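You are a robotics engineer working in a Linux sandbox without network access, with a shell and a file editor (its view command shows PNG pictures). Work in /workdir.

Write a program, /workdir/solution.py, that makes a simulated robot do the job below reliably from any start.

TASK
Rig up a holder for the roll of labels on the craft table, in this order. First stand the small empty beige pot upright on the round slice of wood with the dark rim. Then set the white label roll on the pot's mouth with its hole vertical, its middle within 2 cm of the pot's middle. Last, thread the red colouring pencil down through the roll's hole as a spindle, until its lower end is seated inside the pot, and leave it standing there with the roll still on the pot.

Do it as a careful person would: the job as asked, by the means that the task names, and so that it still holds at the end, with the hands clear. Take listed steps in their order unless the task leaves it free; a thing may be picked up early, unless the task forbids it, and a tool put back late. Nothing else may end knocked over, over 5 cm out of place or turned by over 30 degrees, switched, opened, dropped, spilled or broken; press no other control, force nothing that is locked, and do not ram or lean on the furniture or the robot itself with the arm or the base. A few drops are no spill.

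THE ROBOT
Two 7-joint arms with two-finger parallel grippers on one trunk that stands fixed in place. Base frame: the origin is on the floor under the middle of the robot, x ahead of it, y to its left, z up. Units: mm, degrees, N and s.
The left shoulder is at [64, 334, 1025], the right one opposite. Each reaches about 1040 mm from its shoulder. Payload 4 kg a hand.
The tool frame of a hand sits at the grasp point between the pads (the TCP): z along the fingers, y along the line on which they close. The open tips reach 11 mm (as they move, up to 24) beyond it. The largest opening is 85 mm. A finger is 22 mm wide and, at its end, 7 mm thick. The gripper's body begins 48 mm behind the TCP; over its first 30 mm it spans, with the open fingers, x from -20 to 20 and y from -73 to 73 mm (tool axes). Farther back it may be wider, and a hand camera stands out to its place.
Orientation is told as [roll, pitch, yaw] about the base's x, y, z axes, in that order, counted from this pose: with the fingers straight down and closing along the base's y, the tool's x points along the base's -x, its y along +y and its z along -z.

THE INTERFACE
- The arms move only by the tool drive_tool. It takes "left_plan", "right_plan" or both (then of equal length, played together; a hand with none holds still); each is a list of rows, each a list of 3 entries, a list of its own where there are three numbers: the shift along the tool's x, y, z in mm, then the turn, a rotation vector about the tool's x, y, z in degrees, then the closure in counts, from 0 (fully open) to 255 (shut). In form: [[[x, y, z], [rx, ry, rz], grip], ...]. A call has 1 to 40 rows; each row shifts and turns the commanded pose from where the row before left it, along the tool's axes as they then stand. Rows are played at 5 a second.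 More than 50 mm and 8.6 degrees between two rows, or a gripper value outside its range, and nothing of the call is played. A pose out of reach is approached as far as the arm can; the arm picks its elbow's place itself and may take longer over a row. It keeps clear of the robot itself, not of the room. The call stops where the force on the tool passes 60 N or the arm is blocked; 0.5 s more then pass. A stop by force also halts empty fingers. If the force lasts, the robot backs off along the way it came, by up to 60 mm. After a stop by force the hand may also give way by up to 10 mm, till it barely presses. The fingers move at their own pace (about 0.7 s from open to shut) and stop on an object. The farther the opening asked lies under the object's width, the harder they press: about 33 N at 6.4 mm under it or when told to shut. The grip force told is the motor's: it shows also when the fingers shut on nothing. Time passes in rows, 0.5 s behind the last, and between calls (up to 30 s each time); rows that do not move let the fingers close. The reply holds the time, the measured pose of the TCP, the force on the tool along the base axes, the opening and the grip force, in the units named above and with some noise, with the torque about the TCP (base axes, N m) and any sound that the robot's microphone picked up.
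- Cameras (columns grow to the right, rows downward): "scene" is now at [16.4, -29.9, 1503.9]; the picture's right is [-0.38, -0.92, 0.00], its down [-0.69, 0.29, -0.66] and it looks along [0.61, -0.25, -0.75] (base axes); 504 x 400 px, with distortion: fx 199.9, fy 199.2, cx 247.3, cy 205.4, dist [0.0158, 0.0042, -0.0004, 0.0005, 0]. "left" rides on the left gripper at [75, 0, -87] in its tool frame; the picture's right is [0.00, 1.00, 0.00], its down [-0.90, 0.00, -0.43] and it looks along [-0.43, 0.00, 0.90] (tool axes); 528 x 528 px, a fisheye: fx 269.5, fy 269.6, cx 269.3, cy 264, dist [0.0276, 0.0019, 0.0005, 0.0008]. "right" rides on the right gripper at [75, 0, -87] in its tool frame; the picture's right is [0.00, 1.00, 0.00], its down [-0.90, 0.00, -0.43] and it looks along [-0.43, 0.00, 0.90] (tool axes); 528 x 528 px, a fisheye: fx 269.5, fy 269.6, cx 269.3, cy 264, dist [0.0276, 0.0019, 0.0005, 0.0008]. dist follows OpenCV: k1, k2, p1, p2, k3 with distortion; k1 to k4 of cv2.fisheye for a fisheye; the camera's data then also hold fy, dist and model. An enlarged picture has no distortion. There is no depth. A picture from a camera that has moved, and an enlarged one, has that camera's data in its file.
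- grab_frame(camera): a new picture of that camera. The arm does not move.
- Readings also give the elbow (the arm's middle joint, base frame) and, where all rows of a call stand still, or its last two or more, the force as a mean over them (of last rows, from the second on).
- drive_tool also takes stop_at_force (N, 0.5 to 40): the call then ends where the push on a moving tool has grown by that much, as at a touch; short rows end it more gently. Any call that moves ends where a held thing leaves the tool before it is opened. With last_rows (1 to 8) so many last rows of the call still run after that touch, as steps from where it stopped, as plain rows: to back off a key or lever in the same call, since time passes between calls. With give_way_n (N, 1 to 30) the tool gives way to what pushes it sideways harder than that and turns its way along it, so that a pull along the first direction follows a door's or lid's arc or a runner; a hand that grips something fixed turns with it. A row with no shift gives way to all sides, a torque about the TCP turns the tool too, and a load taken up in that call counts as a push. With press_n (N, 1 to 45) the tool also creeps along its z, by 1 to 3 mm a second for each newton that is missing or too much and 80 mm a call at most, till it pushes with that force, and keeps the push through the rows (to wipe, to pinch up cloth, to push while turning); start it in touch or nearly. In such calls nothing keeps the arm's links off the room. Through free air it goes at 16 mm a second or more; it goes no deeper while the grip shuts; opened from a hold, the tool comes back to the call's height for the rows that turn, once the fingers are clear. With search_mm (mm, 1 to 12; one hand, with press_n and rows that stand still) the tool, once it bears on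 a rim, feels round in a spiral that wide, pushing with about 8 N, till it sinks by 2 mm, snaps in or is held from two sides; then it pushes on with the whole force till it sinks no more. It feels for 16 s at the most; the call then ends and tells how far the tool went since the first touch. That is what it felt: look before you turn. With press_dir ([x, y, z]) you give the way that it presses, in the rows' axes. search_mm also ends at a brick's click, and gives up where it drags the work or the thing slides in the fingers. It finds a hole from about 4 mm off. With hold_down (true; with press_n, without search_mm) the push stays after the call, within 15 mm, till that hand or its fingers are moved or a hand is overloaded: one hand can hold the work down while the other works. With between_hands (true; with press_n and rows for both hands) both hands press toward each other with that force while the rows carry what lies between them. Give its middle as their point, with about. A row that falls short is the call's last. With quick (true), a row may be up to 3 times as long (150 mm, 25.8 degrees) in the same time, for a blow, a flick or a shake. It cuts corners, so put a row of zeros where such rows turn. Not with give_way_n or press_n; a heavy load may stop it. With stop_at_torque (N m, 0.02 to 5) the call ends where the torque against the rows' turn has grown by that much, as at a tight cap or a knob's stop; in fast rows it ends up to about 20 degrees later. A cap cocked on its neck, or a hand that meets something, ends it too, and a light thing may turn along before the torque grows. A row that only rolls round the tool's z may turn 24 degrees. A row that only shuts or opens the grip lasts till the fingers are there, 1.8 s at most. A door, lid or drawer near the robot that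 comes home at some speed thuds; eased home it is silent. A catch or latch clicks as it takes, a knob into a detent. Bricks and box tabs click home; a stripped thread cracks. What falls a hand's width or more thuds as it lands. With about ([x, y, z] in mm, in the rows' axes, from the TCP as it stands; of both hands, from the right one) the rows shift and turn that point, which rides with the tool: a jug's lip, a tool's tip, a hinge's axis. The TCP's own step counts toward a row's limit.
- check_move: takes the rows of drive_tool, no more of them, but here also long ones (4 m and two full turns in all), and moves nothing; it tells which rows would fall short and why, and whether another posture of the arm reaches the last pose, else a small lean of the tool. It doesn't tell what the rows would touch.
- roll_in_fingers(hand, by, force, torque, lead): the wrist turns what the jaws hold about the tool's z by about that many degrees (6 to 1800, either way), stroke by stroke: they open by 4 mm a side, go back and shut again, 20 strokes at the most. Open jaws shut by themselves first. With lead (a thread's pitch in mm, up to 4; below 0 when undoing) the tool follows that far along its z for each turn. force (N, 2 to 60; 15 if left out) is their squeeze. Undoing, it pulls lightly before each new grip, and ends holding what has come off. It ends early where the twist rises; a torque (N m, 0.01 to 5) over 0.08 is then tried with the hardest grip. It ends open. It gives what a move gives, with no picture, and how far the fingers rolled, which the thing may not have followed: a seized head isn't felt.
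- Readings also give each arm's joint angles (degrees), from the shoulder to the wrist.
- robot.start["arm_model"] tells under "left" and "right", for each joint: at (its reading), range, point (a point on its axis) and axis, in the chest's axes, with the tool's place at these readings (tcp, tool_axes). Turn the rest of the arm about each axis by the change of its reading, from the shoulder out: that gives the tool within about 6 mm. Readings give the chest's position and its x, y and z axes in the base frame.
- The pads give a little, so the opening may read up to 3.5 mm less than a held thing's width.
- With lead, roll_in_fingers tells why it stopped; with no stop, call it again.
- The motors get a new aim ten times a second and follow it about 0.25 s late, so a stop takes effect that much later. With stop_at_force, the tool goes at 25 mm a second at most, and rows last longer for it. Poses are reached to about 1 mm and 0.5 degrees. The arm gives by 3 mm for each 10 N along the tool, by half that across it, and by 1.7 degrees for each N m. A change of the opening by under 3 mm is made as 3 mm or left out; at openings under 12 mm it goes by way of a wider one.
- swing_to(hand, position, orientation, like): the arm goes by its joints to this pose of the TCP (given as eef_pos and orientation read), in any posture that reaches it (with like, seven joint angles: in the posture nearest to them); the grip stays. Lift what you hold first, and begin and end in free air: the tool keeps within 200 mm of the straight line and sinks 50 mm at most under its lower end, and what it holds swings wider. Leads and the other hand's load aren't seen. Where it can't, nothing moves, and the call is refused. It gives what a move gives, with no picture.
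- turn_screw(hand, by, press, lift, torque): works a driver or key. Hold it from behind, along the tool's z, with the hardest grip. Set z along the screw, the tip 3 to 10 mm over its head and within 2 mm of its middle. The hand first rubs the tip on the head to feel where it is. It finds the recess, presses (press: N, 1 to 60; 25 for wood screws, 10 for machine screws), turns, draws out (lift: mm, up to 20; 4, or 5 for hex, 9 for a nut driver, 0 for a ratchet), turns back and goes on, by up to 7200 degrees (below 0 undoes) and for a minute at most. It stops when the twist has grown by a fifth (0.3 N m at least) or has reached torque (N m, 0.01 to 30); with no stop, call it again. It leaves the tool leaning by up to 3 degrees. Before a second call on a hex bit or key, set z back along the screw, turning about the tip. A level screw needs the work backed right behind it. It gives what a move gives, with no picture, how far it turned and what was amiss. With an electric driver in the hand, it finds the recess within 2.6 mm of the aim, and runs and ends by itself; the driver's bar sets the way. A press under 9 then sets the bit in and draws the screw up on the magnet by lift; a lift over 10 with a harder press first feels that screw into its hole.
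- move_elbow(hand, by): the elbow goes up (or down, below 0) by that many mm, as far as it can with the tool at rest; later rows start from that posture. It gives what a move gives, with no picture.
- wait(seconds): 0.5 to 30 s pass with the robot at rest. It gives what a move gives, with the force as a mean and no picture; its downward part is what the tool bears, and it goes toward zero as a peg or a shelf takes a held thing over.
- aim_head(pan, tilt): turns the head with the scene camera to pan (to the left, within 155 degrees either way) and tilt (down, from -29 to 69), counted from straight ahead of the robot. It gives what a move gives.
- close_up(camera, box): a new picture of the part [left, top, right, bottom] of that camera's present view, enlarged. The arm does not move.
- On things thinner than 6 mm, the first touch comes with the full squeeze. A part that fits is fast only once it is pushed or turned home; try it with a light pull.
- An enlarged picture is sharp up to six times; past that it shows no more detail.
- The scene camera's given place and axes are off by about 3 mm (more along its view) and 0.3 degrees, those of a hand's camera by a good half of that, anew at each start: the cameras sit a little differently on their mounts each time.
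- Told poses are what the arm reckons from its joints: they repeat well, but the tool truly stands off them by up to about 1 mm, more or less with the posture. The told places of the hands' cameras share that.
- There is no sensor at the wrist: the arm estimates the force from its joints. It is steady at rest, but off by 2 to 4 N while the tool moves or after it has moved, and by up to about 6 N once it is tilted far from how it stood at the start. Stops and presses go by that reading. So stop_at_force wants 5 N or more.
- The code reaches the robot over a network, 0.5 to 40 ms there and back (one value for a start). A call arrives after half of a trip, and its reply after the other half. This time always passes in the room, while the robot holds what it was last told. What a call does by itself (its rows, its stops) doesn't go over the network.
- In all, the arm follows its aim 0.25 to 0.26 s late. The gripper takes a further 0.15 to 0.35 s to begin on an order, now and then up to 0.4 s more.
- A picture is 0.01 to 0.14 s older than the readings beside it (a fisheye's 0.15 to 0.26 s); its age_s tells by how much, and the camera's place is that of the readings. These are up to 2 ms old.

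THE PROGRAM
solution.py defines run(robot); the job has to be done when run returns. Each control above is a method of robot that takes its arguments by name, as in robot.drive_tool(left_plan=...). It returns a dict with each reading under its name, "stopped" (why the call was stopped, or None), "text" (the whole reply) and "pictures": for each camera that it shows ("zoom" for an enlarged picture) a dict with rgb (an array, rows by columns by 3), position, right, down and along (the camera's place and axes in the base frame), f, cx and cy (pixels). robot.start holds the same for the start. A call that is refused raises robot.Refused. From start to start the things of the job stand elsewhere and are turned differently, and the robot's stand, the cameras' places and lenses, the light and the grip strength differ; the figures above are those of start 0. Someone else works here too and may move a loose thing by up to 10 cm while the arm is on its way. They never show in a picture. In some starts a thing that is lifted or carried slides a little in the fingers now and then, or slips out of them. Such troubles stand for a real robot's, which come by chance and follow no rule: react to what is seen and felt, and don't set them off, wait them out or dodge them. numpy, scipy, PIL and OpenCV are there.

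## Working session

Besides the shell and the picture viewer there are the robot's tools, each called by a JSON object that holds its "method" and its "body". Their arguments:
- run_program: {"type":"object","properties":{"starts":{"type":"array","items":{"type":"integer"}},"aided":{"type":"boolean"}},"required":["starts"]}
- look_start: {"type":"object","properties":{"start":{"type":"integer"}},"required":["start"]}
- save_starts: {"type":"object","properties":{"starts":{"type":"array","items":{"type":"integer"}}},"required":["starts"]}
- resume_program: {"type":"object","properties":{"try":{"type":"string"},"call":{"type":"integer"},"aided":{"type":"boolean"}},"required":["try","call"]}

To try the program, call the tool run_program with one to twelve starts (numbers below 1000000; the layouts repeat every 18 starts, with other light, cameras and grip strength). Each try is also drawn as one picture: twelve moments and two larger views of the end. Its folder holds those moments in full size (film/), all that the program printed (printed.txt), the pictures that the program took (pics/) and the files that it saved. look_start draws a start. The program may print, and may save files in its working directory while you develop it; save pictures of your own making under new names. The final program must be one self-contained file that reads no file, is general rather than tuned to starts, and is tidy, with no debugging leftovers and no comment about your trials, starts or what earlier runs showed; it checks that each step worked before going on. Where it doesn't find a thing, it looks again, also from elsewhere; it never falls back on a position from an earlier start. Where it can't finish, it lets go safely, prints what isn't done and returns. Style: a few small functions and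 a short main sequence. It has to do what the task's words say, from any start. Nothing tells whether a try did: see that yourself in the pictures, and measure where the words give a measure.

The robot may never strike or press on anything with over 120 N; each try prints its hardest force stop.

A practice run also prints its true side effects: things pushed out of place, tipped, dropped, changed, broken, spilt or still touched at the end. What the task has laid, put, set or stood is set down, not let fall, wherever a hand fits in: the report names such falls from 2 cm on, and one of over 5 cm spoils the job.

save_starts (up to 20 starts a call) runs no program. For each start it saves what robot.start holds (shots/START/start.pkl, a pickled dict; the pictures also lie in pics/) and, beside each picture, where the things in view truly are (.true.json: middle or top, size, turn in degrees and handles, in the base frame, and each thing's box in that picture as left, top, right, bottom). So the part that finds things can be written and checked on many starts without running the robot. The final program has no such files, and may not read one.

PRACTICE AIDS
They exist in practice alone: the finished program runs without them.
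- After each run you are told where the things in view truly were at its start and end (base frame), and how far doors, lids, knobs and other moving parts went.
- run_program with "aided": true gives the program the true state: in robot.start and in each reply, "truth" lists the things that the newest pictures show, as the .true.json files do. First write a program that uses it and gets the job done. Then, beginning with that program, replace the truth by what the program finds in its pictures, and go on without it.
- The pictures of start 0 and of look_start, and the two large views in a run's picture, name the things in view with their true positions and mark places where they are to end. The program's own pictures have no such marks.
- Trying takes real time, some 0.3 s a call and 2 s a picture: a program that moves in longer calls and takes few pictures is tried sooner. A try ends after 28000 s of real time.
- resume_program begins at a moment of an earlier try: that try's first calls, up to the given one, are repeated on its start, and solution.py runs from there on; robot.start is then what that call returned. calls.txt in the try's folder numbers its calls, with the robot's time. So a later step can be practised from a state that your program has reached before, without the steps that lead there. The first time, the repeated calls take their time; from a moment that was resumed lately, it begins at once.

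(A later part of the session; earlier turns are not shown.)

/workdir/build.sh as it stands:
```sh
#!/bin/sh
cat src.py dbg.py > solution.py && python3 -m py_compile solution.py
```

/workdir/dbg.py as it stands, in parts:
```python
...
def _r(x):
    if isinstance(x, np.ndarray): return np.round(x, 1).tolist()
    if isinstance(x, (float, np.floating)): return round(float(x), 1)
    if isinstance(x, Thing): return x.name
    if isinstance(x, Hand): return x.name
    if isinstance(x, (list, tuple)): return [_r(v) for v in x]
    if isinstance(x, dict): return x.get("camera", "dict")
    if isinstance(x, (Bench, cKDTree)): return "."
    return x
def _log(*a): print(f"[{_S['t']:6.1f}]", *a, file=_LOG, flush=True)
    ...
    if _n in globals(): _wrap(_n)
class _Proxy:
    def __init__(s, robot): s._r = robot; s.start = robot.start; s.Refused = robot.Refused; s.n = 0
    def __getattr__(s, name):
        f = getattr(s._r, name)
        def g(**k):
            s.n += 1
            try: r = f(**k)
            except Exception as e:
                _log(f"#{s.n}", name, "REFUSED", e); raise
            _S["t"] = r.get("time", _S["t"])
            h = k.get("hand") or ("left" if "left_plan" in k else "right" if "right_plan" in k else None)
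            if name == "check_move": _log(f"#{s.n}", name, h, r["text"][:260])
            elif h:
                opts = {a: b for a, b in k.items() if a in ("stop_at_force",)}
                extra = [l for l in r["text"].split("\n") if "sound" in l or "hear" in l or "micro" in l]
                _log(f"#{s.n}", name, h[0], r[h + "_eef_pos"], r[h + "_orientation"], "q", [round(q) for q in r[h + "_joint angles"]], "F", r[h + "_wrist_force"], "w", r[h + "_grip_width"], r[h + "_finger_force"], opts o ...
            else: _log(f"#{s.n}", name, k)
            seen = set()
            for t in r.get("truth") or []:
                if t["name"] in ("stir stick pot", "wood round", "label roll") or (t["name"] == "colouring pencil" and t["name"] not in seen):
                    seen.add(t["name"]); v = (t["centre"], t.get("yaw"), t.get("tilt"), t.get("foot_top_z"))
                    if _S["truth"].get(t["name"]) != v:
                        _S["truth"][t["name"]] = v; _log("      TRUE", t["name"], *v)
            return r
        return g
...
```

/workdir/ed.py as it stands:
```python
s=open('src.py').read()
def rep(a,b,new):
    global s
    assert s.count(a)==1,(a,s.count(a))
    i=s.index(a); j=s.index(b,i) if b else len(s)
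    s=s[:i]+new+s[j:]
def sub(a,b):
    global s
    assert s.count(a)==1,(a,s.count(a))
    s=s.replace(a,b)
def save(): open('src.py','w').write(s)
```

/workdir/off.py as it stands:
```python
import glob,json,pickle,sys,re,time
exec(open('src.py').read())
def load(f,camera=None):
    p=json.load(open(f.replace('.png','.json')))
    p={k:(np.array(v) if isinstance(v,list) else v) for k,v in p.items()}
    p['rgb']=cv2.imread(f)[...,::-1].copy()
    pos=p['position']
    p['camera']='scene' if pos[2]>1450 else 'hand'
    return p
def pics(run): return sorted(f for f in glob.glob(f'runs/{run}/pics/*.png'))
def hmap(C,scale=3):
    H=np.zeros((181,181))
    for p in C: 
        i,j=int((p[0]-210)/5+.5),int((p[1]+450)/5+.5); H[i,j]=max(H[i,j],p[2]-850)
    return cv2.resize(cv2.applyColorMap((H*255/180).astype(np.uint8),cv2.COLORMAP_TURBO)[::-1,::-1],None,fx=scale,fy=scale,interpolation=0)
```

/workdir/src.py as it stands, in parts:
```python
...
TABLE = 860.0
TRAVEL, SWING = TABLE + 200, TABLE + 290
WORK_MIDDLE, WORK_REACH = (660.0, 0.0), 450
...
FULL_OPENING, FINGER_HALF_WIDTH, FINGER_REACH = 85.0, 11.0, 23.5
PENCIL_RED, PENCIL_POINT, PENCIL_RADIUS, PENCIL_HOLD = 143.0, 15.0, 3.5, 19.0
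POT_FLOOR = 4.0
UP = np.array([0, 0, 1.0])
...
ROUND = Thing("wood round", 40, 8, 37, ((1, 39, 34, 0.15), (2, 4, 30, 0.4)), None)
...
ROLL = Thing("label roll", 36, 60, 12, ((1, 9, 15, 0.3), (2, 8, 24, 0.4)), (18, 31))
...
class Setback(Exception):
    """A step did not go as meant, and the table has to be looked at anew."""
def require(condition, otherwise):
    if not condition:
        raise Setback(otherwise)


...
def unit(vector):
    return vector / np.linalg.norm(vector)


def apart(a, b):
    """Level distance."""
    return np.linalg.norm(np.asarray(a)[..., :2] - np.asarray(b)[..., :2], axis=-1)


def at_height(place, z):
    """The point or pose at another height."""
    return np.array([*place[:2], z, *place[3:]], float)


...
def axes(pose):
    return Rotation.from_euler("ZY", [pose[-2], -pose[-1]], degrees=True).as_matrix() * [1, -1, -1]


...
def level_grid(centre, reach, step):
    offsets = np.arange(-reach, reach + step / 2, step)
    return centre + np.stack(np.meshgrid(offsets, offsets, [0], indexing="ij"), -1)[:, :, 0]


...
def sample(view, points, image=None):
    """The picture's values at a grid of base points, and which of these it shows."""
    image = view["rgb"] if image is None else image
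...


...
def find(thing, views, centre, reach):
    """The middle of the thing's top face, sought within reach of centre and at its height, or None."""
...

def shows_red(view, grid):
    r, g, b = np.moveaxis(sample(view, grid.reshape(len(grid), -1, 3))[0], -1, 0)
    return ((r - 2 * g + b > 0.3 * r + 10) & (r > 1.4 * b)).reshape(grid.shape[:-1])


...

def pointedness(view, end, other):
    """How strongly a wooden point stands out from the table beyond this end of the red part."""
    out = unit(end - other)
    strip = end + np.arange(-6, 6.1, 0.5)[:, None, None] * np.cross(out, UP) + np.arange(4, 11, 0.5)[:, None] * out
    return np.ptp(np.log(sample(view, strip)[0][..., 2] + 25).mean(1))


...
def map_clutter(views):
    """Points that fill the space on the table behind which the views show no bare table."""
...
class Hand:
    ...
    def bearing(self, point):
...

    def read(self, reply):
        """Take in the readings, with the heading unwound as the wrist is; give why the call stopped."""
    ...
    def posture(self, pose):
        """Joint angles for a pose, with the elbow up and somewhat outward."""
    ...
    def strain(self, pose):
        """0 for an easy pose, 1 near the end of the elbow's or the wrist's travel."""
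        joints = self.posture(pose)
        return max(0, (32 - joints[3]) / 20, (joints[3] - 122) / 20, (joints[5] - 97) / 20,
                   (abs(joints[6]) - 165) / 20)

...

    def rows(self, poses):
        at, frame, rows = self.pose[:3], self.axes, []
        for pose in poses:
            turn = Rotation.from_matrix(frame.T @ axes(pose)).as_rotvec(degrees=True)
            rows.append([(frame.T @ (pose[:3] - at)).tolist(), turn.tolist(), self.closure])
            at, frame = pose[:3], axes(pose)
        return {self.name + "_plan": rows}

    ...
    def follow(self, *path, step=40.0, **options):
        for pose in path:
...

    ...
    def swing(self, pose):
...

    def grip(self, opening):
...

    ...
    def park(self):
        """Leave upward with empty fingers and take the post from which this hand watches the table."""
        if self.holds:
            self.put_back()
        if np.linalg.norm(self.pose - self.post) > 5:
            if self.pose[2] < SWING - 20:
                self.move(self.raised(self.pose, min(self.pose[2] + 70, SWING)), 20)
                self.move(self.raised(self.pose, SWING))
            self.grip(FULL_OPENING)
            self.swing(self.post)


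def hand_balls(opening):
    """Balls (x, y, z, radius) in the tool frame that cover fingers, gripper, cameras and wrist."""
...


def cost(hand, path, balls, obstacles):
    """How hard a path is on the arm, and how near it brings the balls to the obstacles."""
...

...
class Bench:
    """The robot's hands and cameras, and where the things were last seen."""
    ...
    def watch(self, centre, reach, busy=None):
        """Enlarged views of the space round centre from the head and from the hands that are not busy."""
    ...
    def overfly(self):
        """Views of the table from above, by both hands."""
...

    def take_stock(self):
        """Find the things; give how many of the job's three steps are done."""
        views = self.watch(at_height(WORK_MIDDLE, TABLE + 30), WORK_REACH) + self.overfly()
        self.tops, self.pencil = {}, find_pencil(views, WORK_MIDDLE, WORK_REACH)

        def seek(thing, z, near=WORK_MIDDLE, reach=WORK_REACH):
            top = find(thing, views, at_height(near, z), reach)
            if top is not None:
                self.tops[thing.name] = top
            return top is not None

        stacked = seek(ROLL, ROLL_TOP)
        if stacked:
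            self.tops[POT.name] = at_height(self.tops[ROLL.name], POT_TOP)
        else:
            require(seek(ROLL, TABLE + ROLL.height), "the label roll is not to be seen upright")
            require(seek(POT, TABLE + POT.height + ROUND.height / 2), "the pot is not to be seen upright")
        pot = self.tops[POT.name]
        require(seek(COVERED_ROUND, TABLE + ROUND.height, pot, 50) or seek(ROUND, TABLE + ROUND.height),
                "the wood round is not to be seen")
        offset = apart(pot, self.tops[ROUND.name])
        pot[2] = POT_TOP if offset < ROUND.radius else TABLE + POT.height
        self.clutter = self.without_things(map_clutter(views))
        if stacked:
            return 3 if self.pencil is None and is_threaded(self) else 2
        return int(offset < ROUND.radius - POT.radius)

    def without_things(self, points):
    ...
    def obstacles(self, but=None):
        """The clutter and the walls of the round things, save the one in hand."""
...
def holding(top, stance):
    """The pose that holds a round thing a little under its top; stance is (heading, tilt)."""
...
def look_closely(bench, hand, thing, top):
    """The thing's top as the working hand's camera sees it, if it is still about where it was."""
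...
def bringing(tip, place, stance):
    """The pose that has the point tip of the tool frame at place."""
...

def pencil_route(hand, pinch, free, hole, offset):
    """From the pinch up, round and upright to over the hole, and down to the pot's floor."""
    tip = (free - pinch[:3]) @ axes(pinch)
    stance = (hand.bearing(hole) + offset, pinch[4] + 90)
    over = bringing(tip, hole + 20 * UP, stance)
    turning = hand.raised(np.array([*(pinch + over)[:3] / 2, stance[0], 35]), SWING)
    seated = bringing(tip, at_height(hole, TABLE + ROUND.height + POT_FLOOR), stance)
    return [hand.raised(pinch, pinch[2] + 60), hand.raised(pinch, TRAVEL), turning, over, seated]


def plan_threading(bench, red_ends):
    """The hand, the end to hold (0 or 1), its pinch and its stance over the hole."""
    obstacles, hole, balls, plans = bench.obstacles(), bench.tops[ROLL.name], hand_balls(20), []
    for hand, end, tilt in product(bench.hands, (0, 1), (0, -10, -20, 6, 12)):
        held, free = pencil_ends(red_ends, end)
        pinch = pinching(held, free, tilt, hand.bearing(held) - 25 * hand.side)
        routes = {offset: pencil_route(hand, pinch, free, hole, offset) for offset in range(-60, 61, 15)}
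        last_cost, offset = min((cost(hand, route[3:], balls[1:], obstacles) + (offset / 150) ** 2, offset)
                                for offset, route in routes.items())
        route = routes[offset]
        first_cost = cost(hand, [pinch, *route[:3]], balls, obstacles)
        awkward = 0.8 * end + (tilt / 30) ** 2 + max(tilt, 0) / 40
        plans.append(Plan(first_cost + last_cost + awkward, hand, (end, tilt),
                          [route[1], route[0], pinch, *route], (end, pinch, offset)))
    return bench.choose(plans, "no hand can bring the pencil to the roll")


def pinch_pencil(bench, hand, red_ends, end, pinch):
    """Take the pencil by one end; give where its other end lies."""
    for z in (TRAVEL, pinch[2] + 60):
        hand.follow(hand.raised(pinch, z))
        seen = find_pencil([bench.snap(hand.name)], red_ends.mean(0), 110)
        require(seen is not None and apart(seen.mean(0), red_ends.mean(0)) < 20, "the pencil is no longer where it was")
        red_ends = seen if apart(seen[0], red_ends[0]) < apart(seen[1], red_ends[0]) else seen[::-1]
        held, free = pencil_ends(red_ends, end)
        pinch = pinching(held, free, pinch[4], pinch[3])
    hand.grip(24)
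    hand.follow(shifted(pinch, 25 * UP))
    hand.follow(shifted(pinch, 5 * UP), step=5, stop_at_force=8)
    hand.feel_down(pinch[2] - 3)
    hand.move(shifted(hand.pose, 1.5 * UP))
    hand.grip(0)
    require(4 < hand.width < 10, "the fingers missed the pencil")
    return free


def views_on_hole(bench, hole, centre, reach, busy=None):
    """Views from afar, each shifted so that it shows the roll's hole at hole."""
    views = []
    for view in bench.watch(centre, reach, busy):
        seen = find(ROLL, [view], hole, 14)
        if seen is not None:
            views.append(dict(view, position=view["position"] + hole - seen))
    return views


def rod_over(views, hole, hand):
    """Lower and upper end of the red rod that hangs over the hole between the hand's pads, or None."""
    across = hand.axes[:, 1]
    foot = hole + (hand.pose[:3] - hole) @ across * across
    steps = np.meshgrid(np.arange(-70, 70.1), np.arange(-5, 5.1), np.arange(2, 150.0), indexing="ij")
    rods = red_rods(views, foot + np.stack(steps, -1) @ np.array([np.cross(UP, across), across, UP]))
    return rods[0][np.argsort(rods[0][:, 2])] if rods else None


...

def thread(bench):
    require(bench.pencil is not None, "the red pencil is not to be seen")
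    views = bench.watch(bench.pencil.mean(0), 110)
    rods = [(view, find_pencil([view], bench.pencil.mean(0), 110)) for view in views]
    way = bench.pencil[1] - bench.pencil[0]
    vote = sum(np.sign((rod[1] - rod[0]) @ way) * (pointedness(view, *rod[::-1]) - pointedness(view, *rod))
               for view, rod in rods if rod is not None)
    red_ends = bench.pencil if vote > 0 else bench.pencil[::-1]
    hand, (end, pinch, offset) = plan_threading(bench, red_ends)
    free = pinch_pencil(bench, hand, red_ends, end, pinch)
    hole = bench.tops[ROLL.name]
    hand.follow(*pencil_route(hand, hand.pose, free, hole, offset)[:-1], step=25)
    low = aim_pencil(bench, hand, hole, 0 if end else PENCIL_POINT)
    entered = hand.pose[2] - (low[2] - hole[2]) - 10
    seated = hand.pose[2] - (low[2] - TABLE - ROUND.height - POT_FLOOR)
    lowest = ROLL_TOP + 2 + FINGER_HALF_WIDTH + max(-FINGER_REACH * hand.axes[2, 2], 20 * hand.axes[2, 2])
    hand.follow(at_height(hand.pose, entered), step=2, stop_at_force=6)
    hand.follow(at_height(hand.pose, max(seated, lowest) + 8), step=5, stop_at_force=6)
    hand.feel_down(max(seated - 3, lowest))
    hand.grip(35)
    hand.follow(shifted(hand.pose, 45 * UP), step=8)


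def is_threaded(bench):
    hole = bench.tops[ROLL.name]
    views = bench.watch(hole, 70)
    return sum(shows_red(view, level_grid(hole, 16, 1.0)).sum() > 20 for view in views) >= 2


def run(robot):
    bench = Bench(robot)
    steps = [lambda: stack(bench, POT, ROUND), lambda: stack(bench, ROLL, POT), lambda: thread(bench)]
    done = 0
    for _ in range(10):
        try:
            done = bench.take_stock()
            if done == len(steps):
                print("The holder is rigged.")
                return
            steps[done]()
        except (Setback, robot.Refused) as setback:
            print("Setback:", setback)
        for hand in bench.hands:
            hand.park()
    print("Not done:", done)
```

View /workdir/pics/a.png

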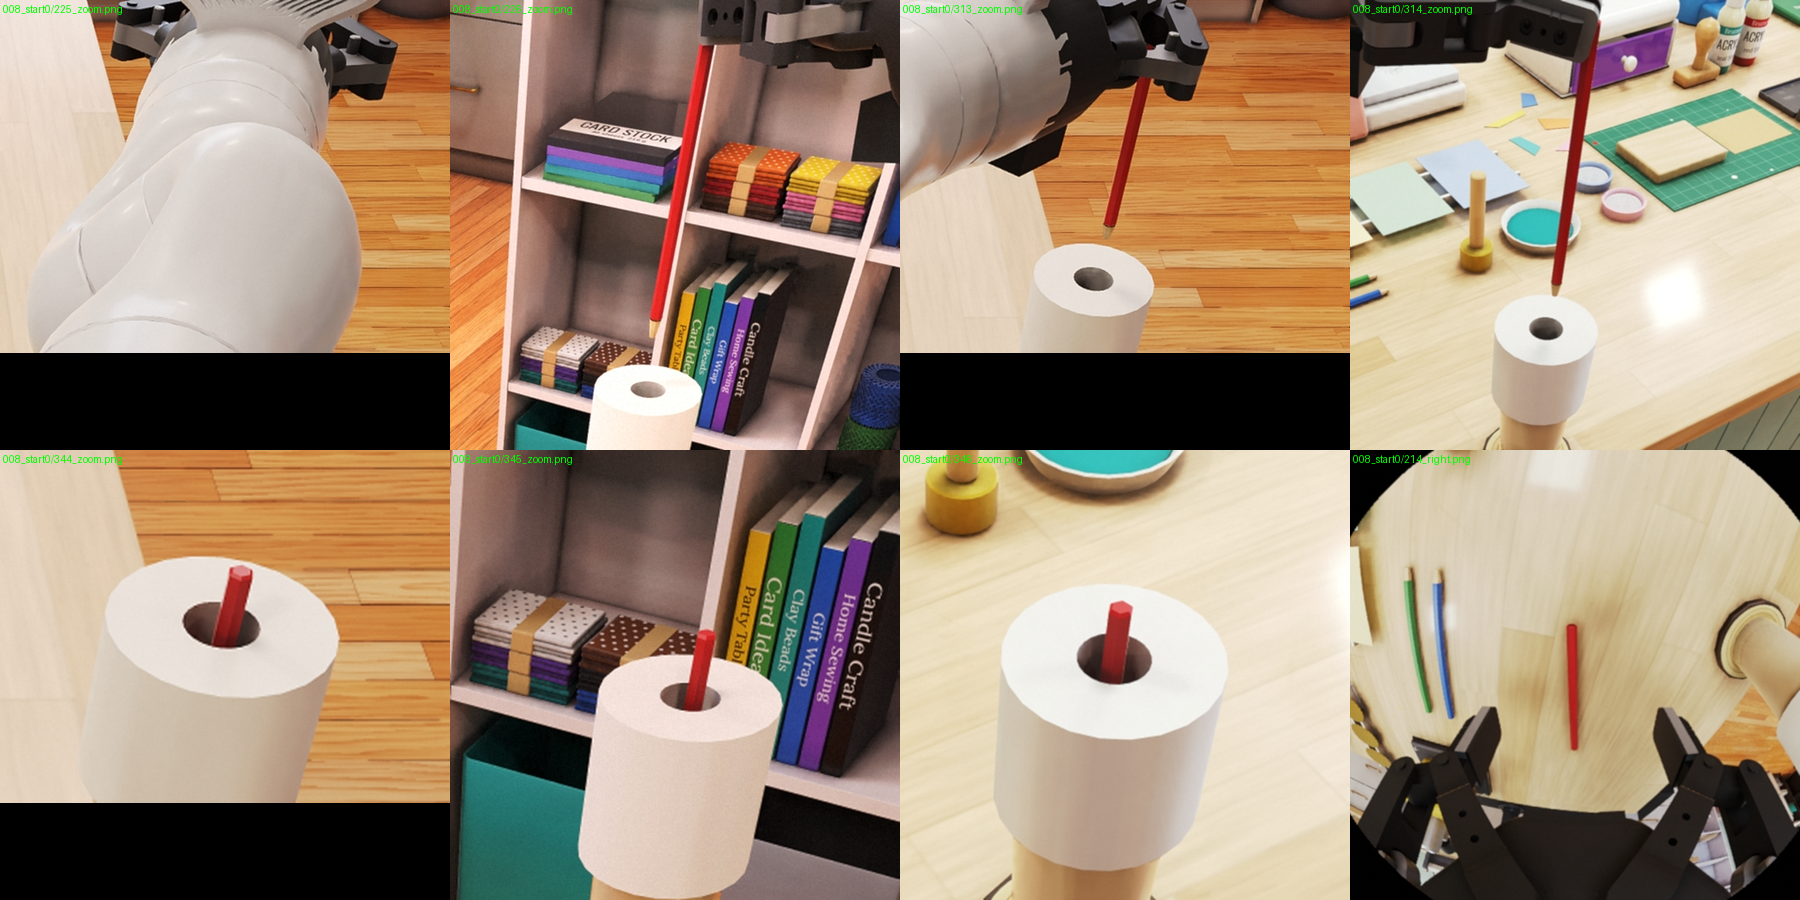

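```bash
cd /workdir && cat > solution.py <<'E'
import time
def run(robot):
    def t(name, **k):
        a=time.time(); r=getattr(robot,name)(**k); print(name, round(time.time()-a,1), 'sim', r.get('time'), end='; ')
    t('grab_frame',camera='left')
    t('close_up',camera='scene',box=[100,100,300,260])
    t('wait',seconds=8)
    t('drive_tool',left_plan=[[[0,0,1],[0,0,0],0]]*30)
    t('drive_tool',left_plan=[[[0,0,1],[0,0,0],0]])
    t('swing_to',hand='left',position=[450,470,1220],orientation=[0,58,120])
    t('check_move',left_plan=[[[0,0,1],[0,0,0],0]]*8)
    t('grab_frame',camera='left')
E
cat >> off.py <<'E'
class Fake:
    def __init__(s,start): s.start=pickle.load(open(f'shots/{start%18}/start.pkl','rb'))
def bench_from(start,files):
    b=Bench.__new__(Bench); b.robot=Fake(start); b.hands=[Hand(b.robot,'left'),Hand(b.robot,'right')]; b.tried=Counter()
    views=[load(f) for f in files]
    b.watch=lambda *a,**k: views[:3]; b.overfly=lambda: views[3:]
    b.choose=lambda plans,o: sorted(plans,key=lambda p:p.cost)
    return b
E
cat > t_pl.py <<'E'
exec(open('off.py').read())
b=bench_from(0,[f for f in pics('008_start0') if int(f.split('/')[-1][:3]) in (277,278,279,281,283,288,290)])
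t=time.time();print(b.take_stock(),b.tops,b.pencil,time.time()-t)
t=time.time();P=plan_threading(b,b.pencil);print(time.time()-t)
ob=b.obstacles()
for p in P[:10]:
    print(round(p.cost,2),p.hand.name,p.kind,p.choices[2],[round(p.hand.strain(q),2) for q in p.path], round(cost(p.hand,p.path[2:6],hand_balls(20),ob),2))
E
python3 t_pl.py
```

```text
2 {'label roll': array([ 671.04928241, -213.06906612, 1008.        ]), 'pot': array([ 671.04928241, -213.06906612,  948.        ]), 'wood round': array([ 669.88557288, -210.39395011,  868.        ])} [[616.11530698 -53.31136926 863.5       ]
 [479.89871717 -87.01927873 863.5       ]] 2.2688772678375244
0.15616583824157715
2.2 right (0, -10) -30 [np.float64(0.73), np.float64(0.22), 0, np.float64(0.22), np.float64(0.73), 0, 0, 0] 0.77
2.42 left (0, -10) 0 [np.float64(0.55), np.float64(0.04), np.float64(0.8), np.float64(0.04), np.float64(0.55), 0, 0, 0] 1.04
2.76 left (0, 0) 15 [np.float64(0.32), np.float64(0.02), 0, np.float64(0.02), np.float64(0.32), 0, 0, 0] 0.06
2.81 right (0, 0) 45 [np.float64(0.24), 0, 0, 0, np.float64(0.24), 0, 0, 0] 0.03
3.49 left (1, -20) 0 [0, 0, 0, 0, 0, 0, 0, 0] 0.0
3.54 right (1, -20) -15 [0, 0, 0, 0, 0, 0, 0, np.float64(0.23)] 0.0
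4.0 left (0, 6) 15 [np.float64(0.12), 0, 0, 0, np.float64(0.12), 0, 0, 0] 0.0
4.1 right (0, 6) 45 [0, 0, 0, 0, 0, 0, 0, 0] 0.0
4.64 left (1, -10) 0 [0, 0, 0, 0, 0, 0, 0, 0] 0.0
4.69 right (1, -10) -30 [0, 0, 0, 0, 0, 0, 0, 0] 0.0
```

{"method": "run_program", "body": {"starts": [1], "aided": true}}

```text
start 1: the program ran to its end; ended at 21 s after 8 calls; force stops 0; side effects: none; picture: runs/009_start1/film.png
truly, at the start (base frame, mm): stir stick pot middle [691.0, -262.0, 900.0], turned 58.0 degrees; wood round middle [674.0, -16.0, 864.0], turned 113.0 degrees; label roll middle [650.0, 277.0, 890.0], turned 60.0 degrees; colouring pencil middle [615.0, 185.0, 863.0], turned 5.0 degrees
truly, at the end (base frame, mm): stir stick pot middle [691.0, -262.0, 900.0], turned 58.0 degrees; wood round middle [674.0, -16.0, 864.0], turned 113.0 degrees; label roll middle [650.0, 277.0, 890.0], turned 60.0 degrees; colouring pencil middle [615.0, 185.0, 863.0], turned 5.0 degrees
grab_frame 1.8 sim None; close_up 0.8 sim None; wait 19.3 sim 8.6; drive_tool 15.6 sim 15.2; drive_tool 2.5 sim 15.9; swing_to 11.9 sim 20.6; check_move 0.8 sim None; grab_frame 1.9 sim None;
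```

```bash
cd /workdir && python3 - <<'E'
exec(open('ed.py').read())
rep("        return max(0, (32 - joints[3])","    def rows(self, poses)",'''        return max(0, (36 - joints[3]) / 18, (joints[3] - 122) / 18, (joints[5] - 98) / 16, (abs(joints[6]) - 160) / 15)

    def raised(self, pose, z):
        """The pose at height z, leant and drawn toward the shoulder as far as the arm needs."""
        pose, inward = at_height(pose, z), unit(at_height(self.shoulder - pose[:3], 0))
        for _ in range(30):
            joints = self.posture(pose)
            if joints[5] > 98:
                pose[4] += 3 * np.sign(np.cos(np.radians(pose[3] - self.bearing(pose))))
                pose[:3] += 8 * inward
            elif joints[3] < 34:
                pose[:3] += 8 * inward
        return pose

''')
rep("def shows_red","def pointedness",'''def redness(colour):
    r, g, b = np.moveaxis(colour.astype(np.float32), -1, 0)
    return (r - 2 * g + b > 0.3 * r + 10) & (r > 1.4 * b)


def find_pencil(views, centre, reach):
    """The ends of the pencil's red part where it lies on the table, or None."""
    grid = level_grid(at_height(centre, TABLE + PENCIL_RADIUS), reach, max(0.5, reach / 350))
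    for view in views:
        labels, _ = ndimage.label(redness(sample(view, grid)[0]), np.ones((3, 3)))
        for index in np.flatnonzero(np.bincount(labels.ravel())[1:] > 60) + 1:
            points = grid[labels == index]
            spread, directions = np.linalg.eigh(np.cov(points.T))
            along = (points - points.mean(0)) @ directions[:, 2]
            if spread[1] < 4.5**2 and abs(np.ptp(along) - PENCIL_RED) < 12:
                return points.mean(0) + np.outer([along.min(), along.max()], directions[:, 2])
    return None


''')
rep("def rod_over","def thread(",'''def hanging_line(views, grip, frame, length):
    """Upper and lower end of the red line that hangs from about grip, in about the plane of the pads."""
    grid = np.meshgrid(np.arange(-6, 7, 2), np.arange(-45, 46), np.arange(-8, 9), indexing="ij")
    top, foot, aside = (offsets.reshape(-1, 1) for offsets in grid)
    ahead = np.cross(UP, frame[:, 1])
    upper = grip + aside * frame[:, 1] + top * ahead
    lower = upper + (foot - top) * ahead - length * UP
    points = upper[:, None] + np.linspace(0.2, 0.85, 25)[:, None] * (lower - upper)[:, None]
    red = [sample(view, points, cv2.GaussianBlur(redness(view["rgb"]) * 1.0, (0, 0), 5))[0].mean(1) for view in views]
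    best = np.argmax(sum(red) - 4e-4 * (aside**2 + top**2 + foot**2 / 20)[:, 0])
    require(any(share[best] > 0.5 for share in red), "the pencil is not to be seen over the roll")
    return upper[best], lower[best]


def aim_pencil(bench, hand, hole, length):
    """Bring the pencil, which reaches that far beyond the fingers' middle, upright over the hole."""
    for _ in range(4):
        views = views_on_hole(bench, hole, hand)
        require(views, "the label roll is no longer where it was")
        upper, lower = hanging_line(views, hand.pose[:3] + 20 * hand.axes[:, 2], hand.axes, length)
        lean = np.degrees(np.arcsin(unit(lower - upper) @ np.cross(UP, hand.axes[:, 1])))
        if apart(lower, hole) < 2.5 and abs(lean) < 2:
            return lower
        stance = (hand.pose[3], hand.pose[4] - lean)
        hand.follow(bringing((lower - hand.pose[:3]) @ hand.axes, hole + 22 * UP, stance), step=10)
    raise Setback("the pencil does not stay over the hole")


''')
sub("def views_on_hole(bench, hole, centre, reach, busy=None):","def views_on_hole(bench, hole, busy):")
sub("for view in bench.watch(centre, reach, busy):\n        seen = find(ROLL, [view], hole, 14)","for view in bench.watch(hole + 65 * UP, 125, busy):\n        seen = find(ROLL, [view], hole, 14)")
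sub("over = bringing(tip, hole + 20 * UP, stance)","over = bringing(tip, hole + 22 * UP, stance)")
sub("""    hole = bench.tops[ROLL.name]
    hand.follow(*pencil_route(hand, hand.pose, free, hole, offset)[:-1], step=25)
    low = aim_pencil(bench, hand, hole, 0 if end else PENCIL_POINT)
""","""    hole, length = bench.tops[ROLL.name], apart(free, hand.pose[:3] + 20 * hand.axes[:, 2])
    hand.follow(*pencil_route(hand, hand.pose, free, hole, offset)[:-1], step=25)
    low = aim_pencil(bench, hand, hole, length)
""")
sub("sum(shows_red(view, level_grid(hole, 16, 1.0)).sum() > 20 for view in views) >= 2","sum(redness(sample(view, level_grid(hole, 16, 1.0))[0]).sum() > 20 for view in views) >= 2")
sub("""        last_cost, offset = min((cost(hand, route[3:], balls[1:], obstacles) + (offset / 150) ** 2, offset)""","""        last_cost, offset = min((cost(hand, route[3:], balls, clutter) + (offset / 150) ** 2, offset)""")
sub("""    obstacles, hole, balls, plans = bench.obstacles(), bench.tops[ROLL.name], hand_balls(20), []
""","""    obstacles, clutter = bench.obstacles(), cKDTree(bench.clutter)
    hole, balls, plans = bench.tops[ROLL.name], hand_balls(20), []
""")
sub("""    def take_stock(self):
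        \"\"\"Find the things; give how many of the job's three steps are done.\"\"\"
        views = self.watch(at_height(WORK_MIDDLE, TABLE + 30), WORK_REACH) + self.overfly()
""","""    def take_stock(self, thorough):
        \"\"\"Find the things; give how many of the job's three steps are done.\"\"\"
        views = self.watch(at_height(WORK_MIDDLE, TABLE + 30), WORK_REACH) + (self.overfly() if thorough else [])
""")
sub("""        self.clutter = self.without_things(map_clutter(views))
""","""        if thorough:
            self.clutter = self.without_things(map_clutter(views))
""")
rep("    done = 0\n    for _ in range(10)",None,'''    done, unsure = 0, True
    for _ in range(12):
        try:
            done = bench.take_stock(thorough=unsure)
            if done == len(steps):
                print("The holder is rigged.")
                return
            steps[done]()
            unsure = False
        except (Setback, robot.Refused) as setback:
            print("Setback:", setback)
            unsure = True
        for hand in bench.hands:
            hand.park()
    print("Not done:", done)
''')
save()
E
cat > t_pl.py <<'E'
exec(open('off.py').read())
P=lambda ns:[f for f in pics('008_start0') if int(f.split('/')[-1][:3]) in ns]
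np.set_printoptions(precision=1,suppress=True,linewidth=200)
b=bench_from(0,P((277,278,279,281,283,288,290)))
print(b.take_stock(True),b.tops,b.pencil.ravel())
t=time.time();PL=plan_threading(b,b.pencil);print(time.time()-t)
for p in PL[:6]: print(round(p.cost,2),p.hand.name,p.kind,p.choices[2],np.array([p.hand.strain(q) for q in p.path]),p.path[0])
# three post views only
fs=[f for f in pics('008_start0') if 'zoom' in f]
for i in range(len(fs)-2):
    v=load(fs[i])
    if v['camera']=='scene' and v['f']<460:
        b=bench_from(0,fs[i:i+3]); b.tops={}
        is_threaded=lambda b:True
        t=time.time()
        try: print(fs[i][-12:],b.take_stock(False),*b.tops.values(),None if b.pencil is None else b.pencil.ravel(),round(time.time()-t,1))
        except Setback as e: print(fs[i][-12:],e)
for ns,pose in (((225,226),[650,-206.3,1189.5,-18.3-0.6,80]),((313,314),[652.7,-198.6,1191.7,-42.3+0.7,80.1]),((314,),[652.7,-198.6,1191.7,-42.3+0.7,80.1]),((313,),[652.7,-198.6,1191.7,-42.3+0.7,80.1])):
    b.watch=lambda *a,**k:[load(f) for f in P(ns)]
    hole=np.array([670.9,-213.2,1008]);pose=np.array(pose)
    t=time.time();print(hanging_line(views_on_hole(b,hole,None),pose[:3]+20*axes(pose)[:,2],axes(pose),150),time.time()-t)
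E
python3 t_pl.py
```

```text
2 {'label roll': array([ 671. , -213.1, 1008. ]), 'pot': array([ 671. , -213.1,  948. ]), 'wood round': array([ 669.9, -210.4,  868. ])} [616.1 -53.3 863.5 479.9 -87.  863.5]
2.3157222270965576
0.01 left (0, 0) 15 [0.1 0.  0.  0.  0.1 0.  0.  0. ] [ 588.7  -41.4 1060.    13.9    9. ]
0.09 right (0, 0) 45 [0 0 0 0 0 0 0 0] [ 601.2  -58.8 1060.    13.9    3. ]
0.15 right (0, -10) -30 [0 0 0 0 0 0 0 0] [ 583.5  -68.6 1060.    13.9    2. ]
0.2 left (0, 6) 15 [0 0 0 0 0 0 0 0] [ 592.8  -46.6 1060.    13.9   12. ]
0.3 right (0, 6) 45 [0.  0.  0.  0.  0.  0.  0.  0.2] [ 605.9  -55.8 1060.    13.9    6. ]
0.47 left (0, 12) 15 [0 0 0 0 0 0 0 0] [ 590.3  -47.2 1060.    13.9   12. ]
011_zoom.png 0 [424.9 -78.3 920. ] [ 871.1 -225.7  940. ] [ 668.8 -210.3  868. ] [678.  -50.  863.5 540.9 -78.  863.5] 3.3
045_zoom.png 0 [424.8 -78.1 920. ] [ 950.2 -178.2  940. ] [ 668.7 -210.1  868. ] [678.  -50.  863.5 540.6 -78.2 863.5] 3.2
098_zoom.png 1 [424.8 -78.2 920. ] [ 673.5 -210.3  948. ] [ 669.7 -208.6  868. ] [678.  -50.  863.5 540.9 -78.  863.5] 2.8
148_zoom.png 2 [ 670.9 -211.3 1008. ] [ 670.9 -211.3  948. ] [ 668.9 -209.8  868. ] [678.  -50.  863.5 541.6 -77.8 863.5] 1.2
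188_zoom.png 2 [ 670.8 -211.  1008. ] [ 670.8 -211.   948. ] [ 669.  -209.7  868. ] [639.2 -50.4 863.5 503.2 -83.8 863.5] 1.2
239_zoom.png 2 [ 671.1 -211.6 1008. ] [ 671.1 -211.6  948. ] [ 669.3 -210.   868. ] [620.2 -56.7 863.5 484.2 -90.1 863.5] 1.2
277_zoom.png 2 [ 670.9 -211.4 1008. ] [ 670.9 -211.4  948. ] [ 668.9 -209.9  868. ] [616.1 -53.3 863.5 479.9 -87.  863.5] 1.3
328_zoom.png 3 [ 671.2 -211.3 1008. ] [ 671.2 -211.3  948. ] [ 669.2 -209.9  868. ] None 1.4
(array([ 671.2, -211.4, 1186. ]), array([ 675. , -212.7, 1036. ])) 0.08426022529602051
(array([ 671.9, -215.7, 1188.3]), array([ 671.9, -215.7, 1038.3])) 0.11826920509338379
(array([ 673.2, -214.2, 1188.3]), array([ 673.2, -214.2, 1038.3])) 0.06789612770080566
(array([ 663.3, -213.3, 1188.3]), array([ 661.8, -212. , 1038.3])) 0.06696867942810059
```

```bash
cd /workdir && python3 - <<'E'
exec(open('ed.py').read())
sub("""            if joints[5] > 98:
                pose[4] += 3 * np.sign(np.cos(np.radians(pose[3] - self.bearing(pose))))
                pose[:3] += 8 * inward
            elif joints[3] < 34:
                pose[:3] += 8 * inward
""","""            if joints[5] < 98 and joints[3] > 34:
                break
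            pose[:3] += 10 * inward
            pose[4] += 3 * (joints[5] > 98) * np.cos(np.radians(pose[3] - self.bearing(pose)))
""")
sub("""            self.grip(FULL_OPENING)
            self.swing(self.post)""","""            if self.closure:
                self.grip(FULL_OPENING)
            self.swing(self.post)""")
rep("def pencil_route","def plan_threading",'''def in_tool_frame(pinch, point):
    """Where a point of the lying pencil is in the tool frame, once the fingers have centred it."""
    return (point - pinch[:3]) @ axes(pinch) * [1, 0, 1]


def pencil_route(hand, pinch, tip, hole, offset):
    """From the pinch up, round and upright to over the hole, and down to the pot's floor."""
    stance = (hand.bearing(hole) + offset, pinch[4] + 90)
    over = bringing(tip, hole + 22 * UP, stance)
    turning = hand.raised(np.array([*(pinch + over)[:3] / 2, stance[0], 35]), SWING)
    seated = bringing(tip, at_height(hole, TABLE + ROUND.height + POT_FLOOR), stance)
    return [hand.raised(pinch, pinch[2] + 60), hand.raised(pinch, TRAVEL), turning, over, seated]


''')
sub("routes = {offset: pencil_route(hand, pinch, free, hole, offset) for offset in range(-60, 61, 15)}",
    "tip = in_tool_frame(pinch, free)\n        routes = {offset: pencil_route(hand, pinch, tip, hole, offset) for offset in range(-60, 61, 15)}")
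sub("[route[1], route[0], pinch, *route], (end","[looking_at(hand, hole), route[1], route[0], pinch, *route], (end")
sub("def plan_threading",'''def looking_at(hand, top):
    return hand.raised(holding(top, (hand.bearing(top), 35)), top[2] + 85)


def plan_threading''')
sub('"""Take the pencil by one end; give where its other end lies."""','"""Take the pencil by one end; give that end and the free one in the tool frame."""')
sub("    return free\n","    return in_tool_frame(hand.pose, held), in_tool_frame(hand.pose, free)\n")
sub("""def aim_pencil(bench, hand, hole, length):
    \"\"\"Bring the pencil, which reaches that far beyond the fingers' middle, upright over the hole.\"\"\"
""","""def aim_pencil(bench, hand, hole, held, tip):
    \"\"\"Bring the pencil upright over the hole; give where its lower end then is.\"\"\"
""")
sub("hanging_line(views, hand.pose[:3] + 20 * hand.axes[:, 2], hand.axes, length)","hanging_line(views, hand.pose[:3] + hand.axes @ held, hand.axes, np.linalg.norm(tip - held))")
rep("    free = pinch_pencil(","    entered =",'''    hand.follow(looking_at(hand, bench.tops[ROLL.name]))
    hole = look_closely(bench, hand, ROLL, bench.tops[ROLL.name])
    held, tip = pinch_pencil(bench, hand, red_ends, end, pinch)
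    hand.follow(*pencil_route(hand, hand.pose, tip, hole, offset)[:-1], step=25)
    low = aim_pencil(bench, hand, hole, held, tip)
''')
sub("np.linspace(0.2, 0.85, 25)","np.linspace(0.25, 0.85, 25)")
save()
E
sed -i 's/rod_over/hanging_line/; s/ pointedness"/"/' dbg.py
python3 - <<'E'
s=open('/workdir/dbg.py').read()
s=s.replace("if isinstance(x, (Bench, cKDTree)): return \".\"","if isinstance(x, (Bench, cKDTree)): return \".\"\n    if isinstance(x, Plan): return [_r(x.cost), x.hand.name, x.kind]")
s=s.replace("class _Proxy:","""_choose = Bench.choose
def _ch(self, plans, otherwise):
    _log("plans", _r(sorted(plans, key=lambda p: p.cost)[:4])); return _choose(self, plans, otherwise)
Bench.choose = _ch
_print = print
def print(*a, **k):
    if not k: _log("PRINT", *a)
    _print(*a, **k)
class _Proxy:""")
open('/workdir/dbg.py','w').write(s)
E
./build.sh
```

```text
(no output)
```

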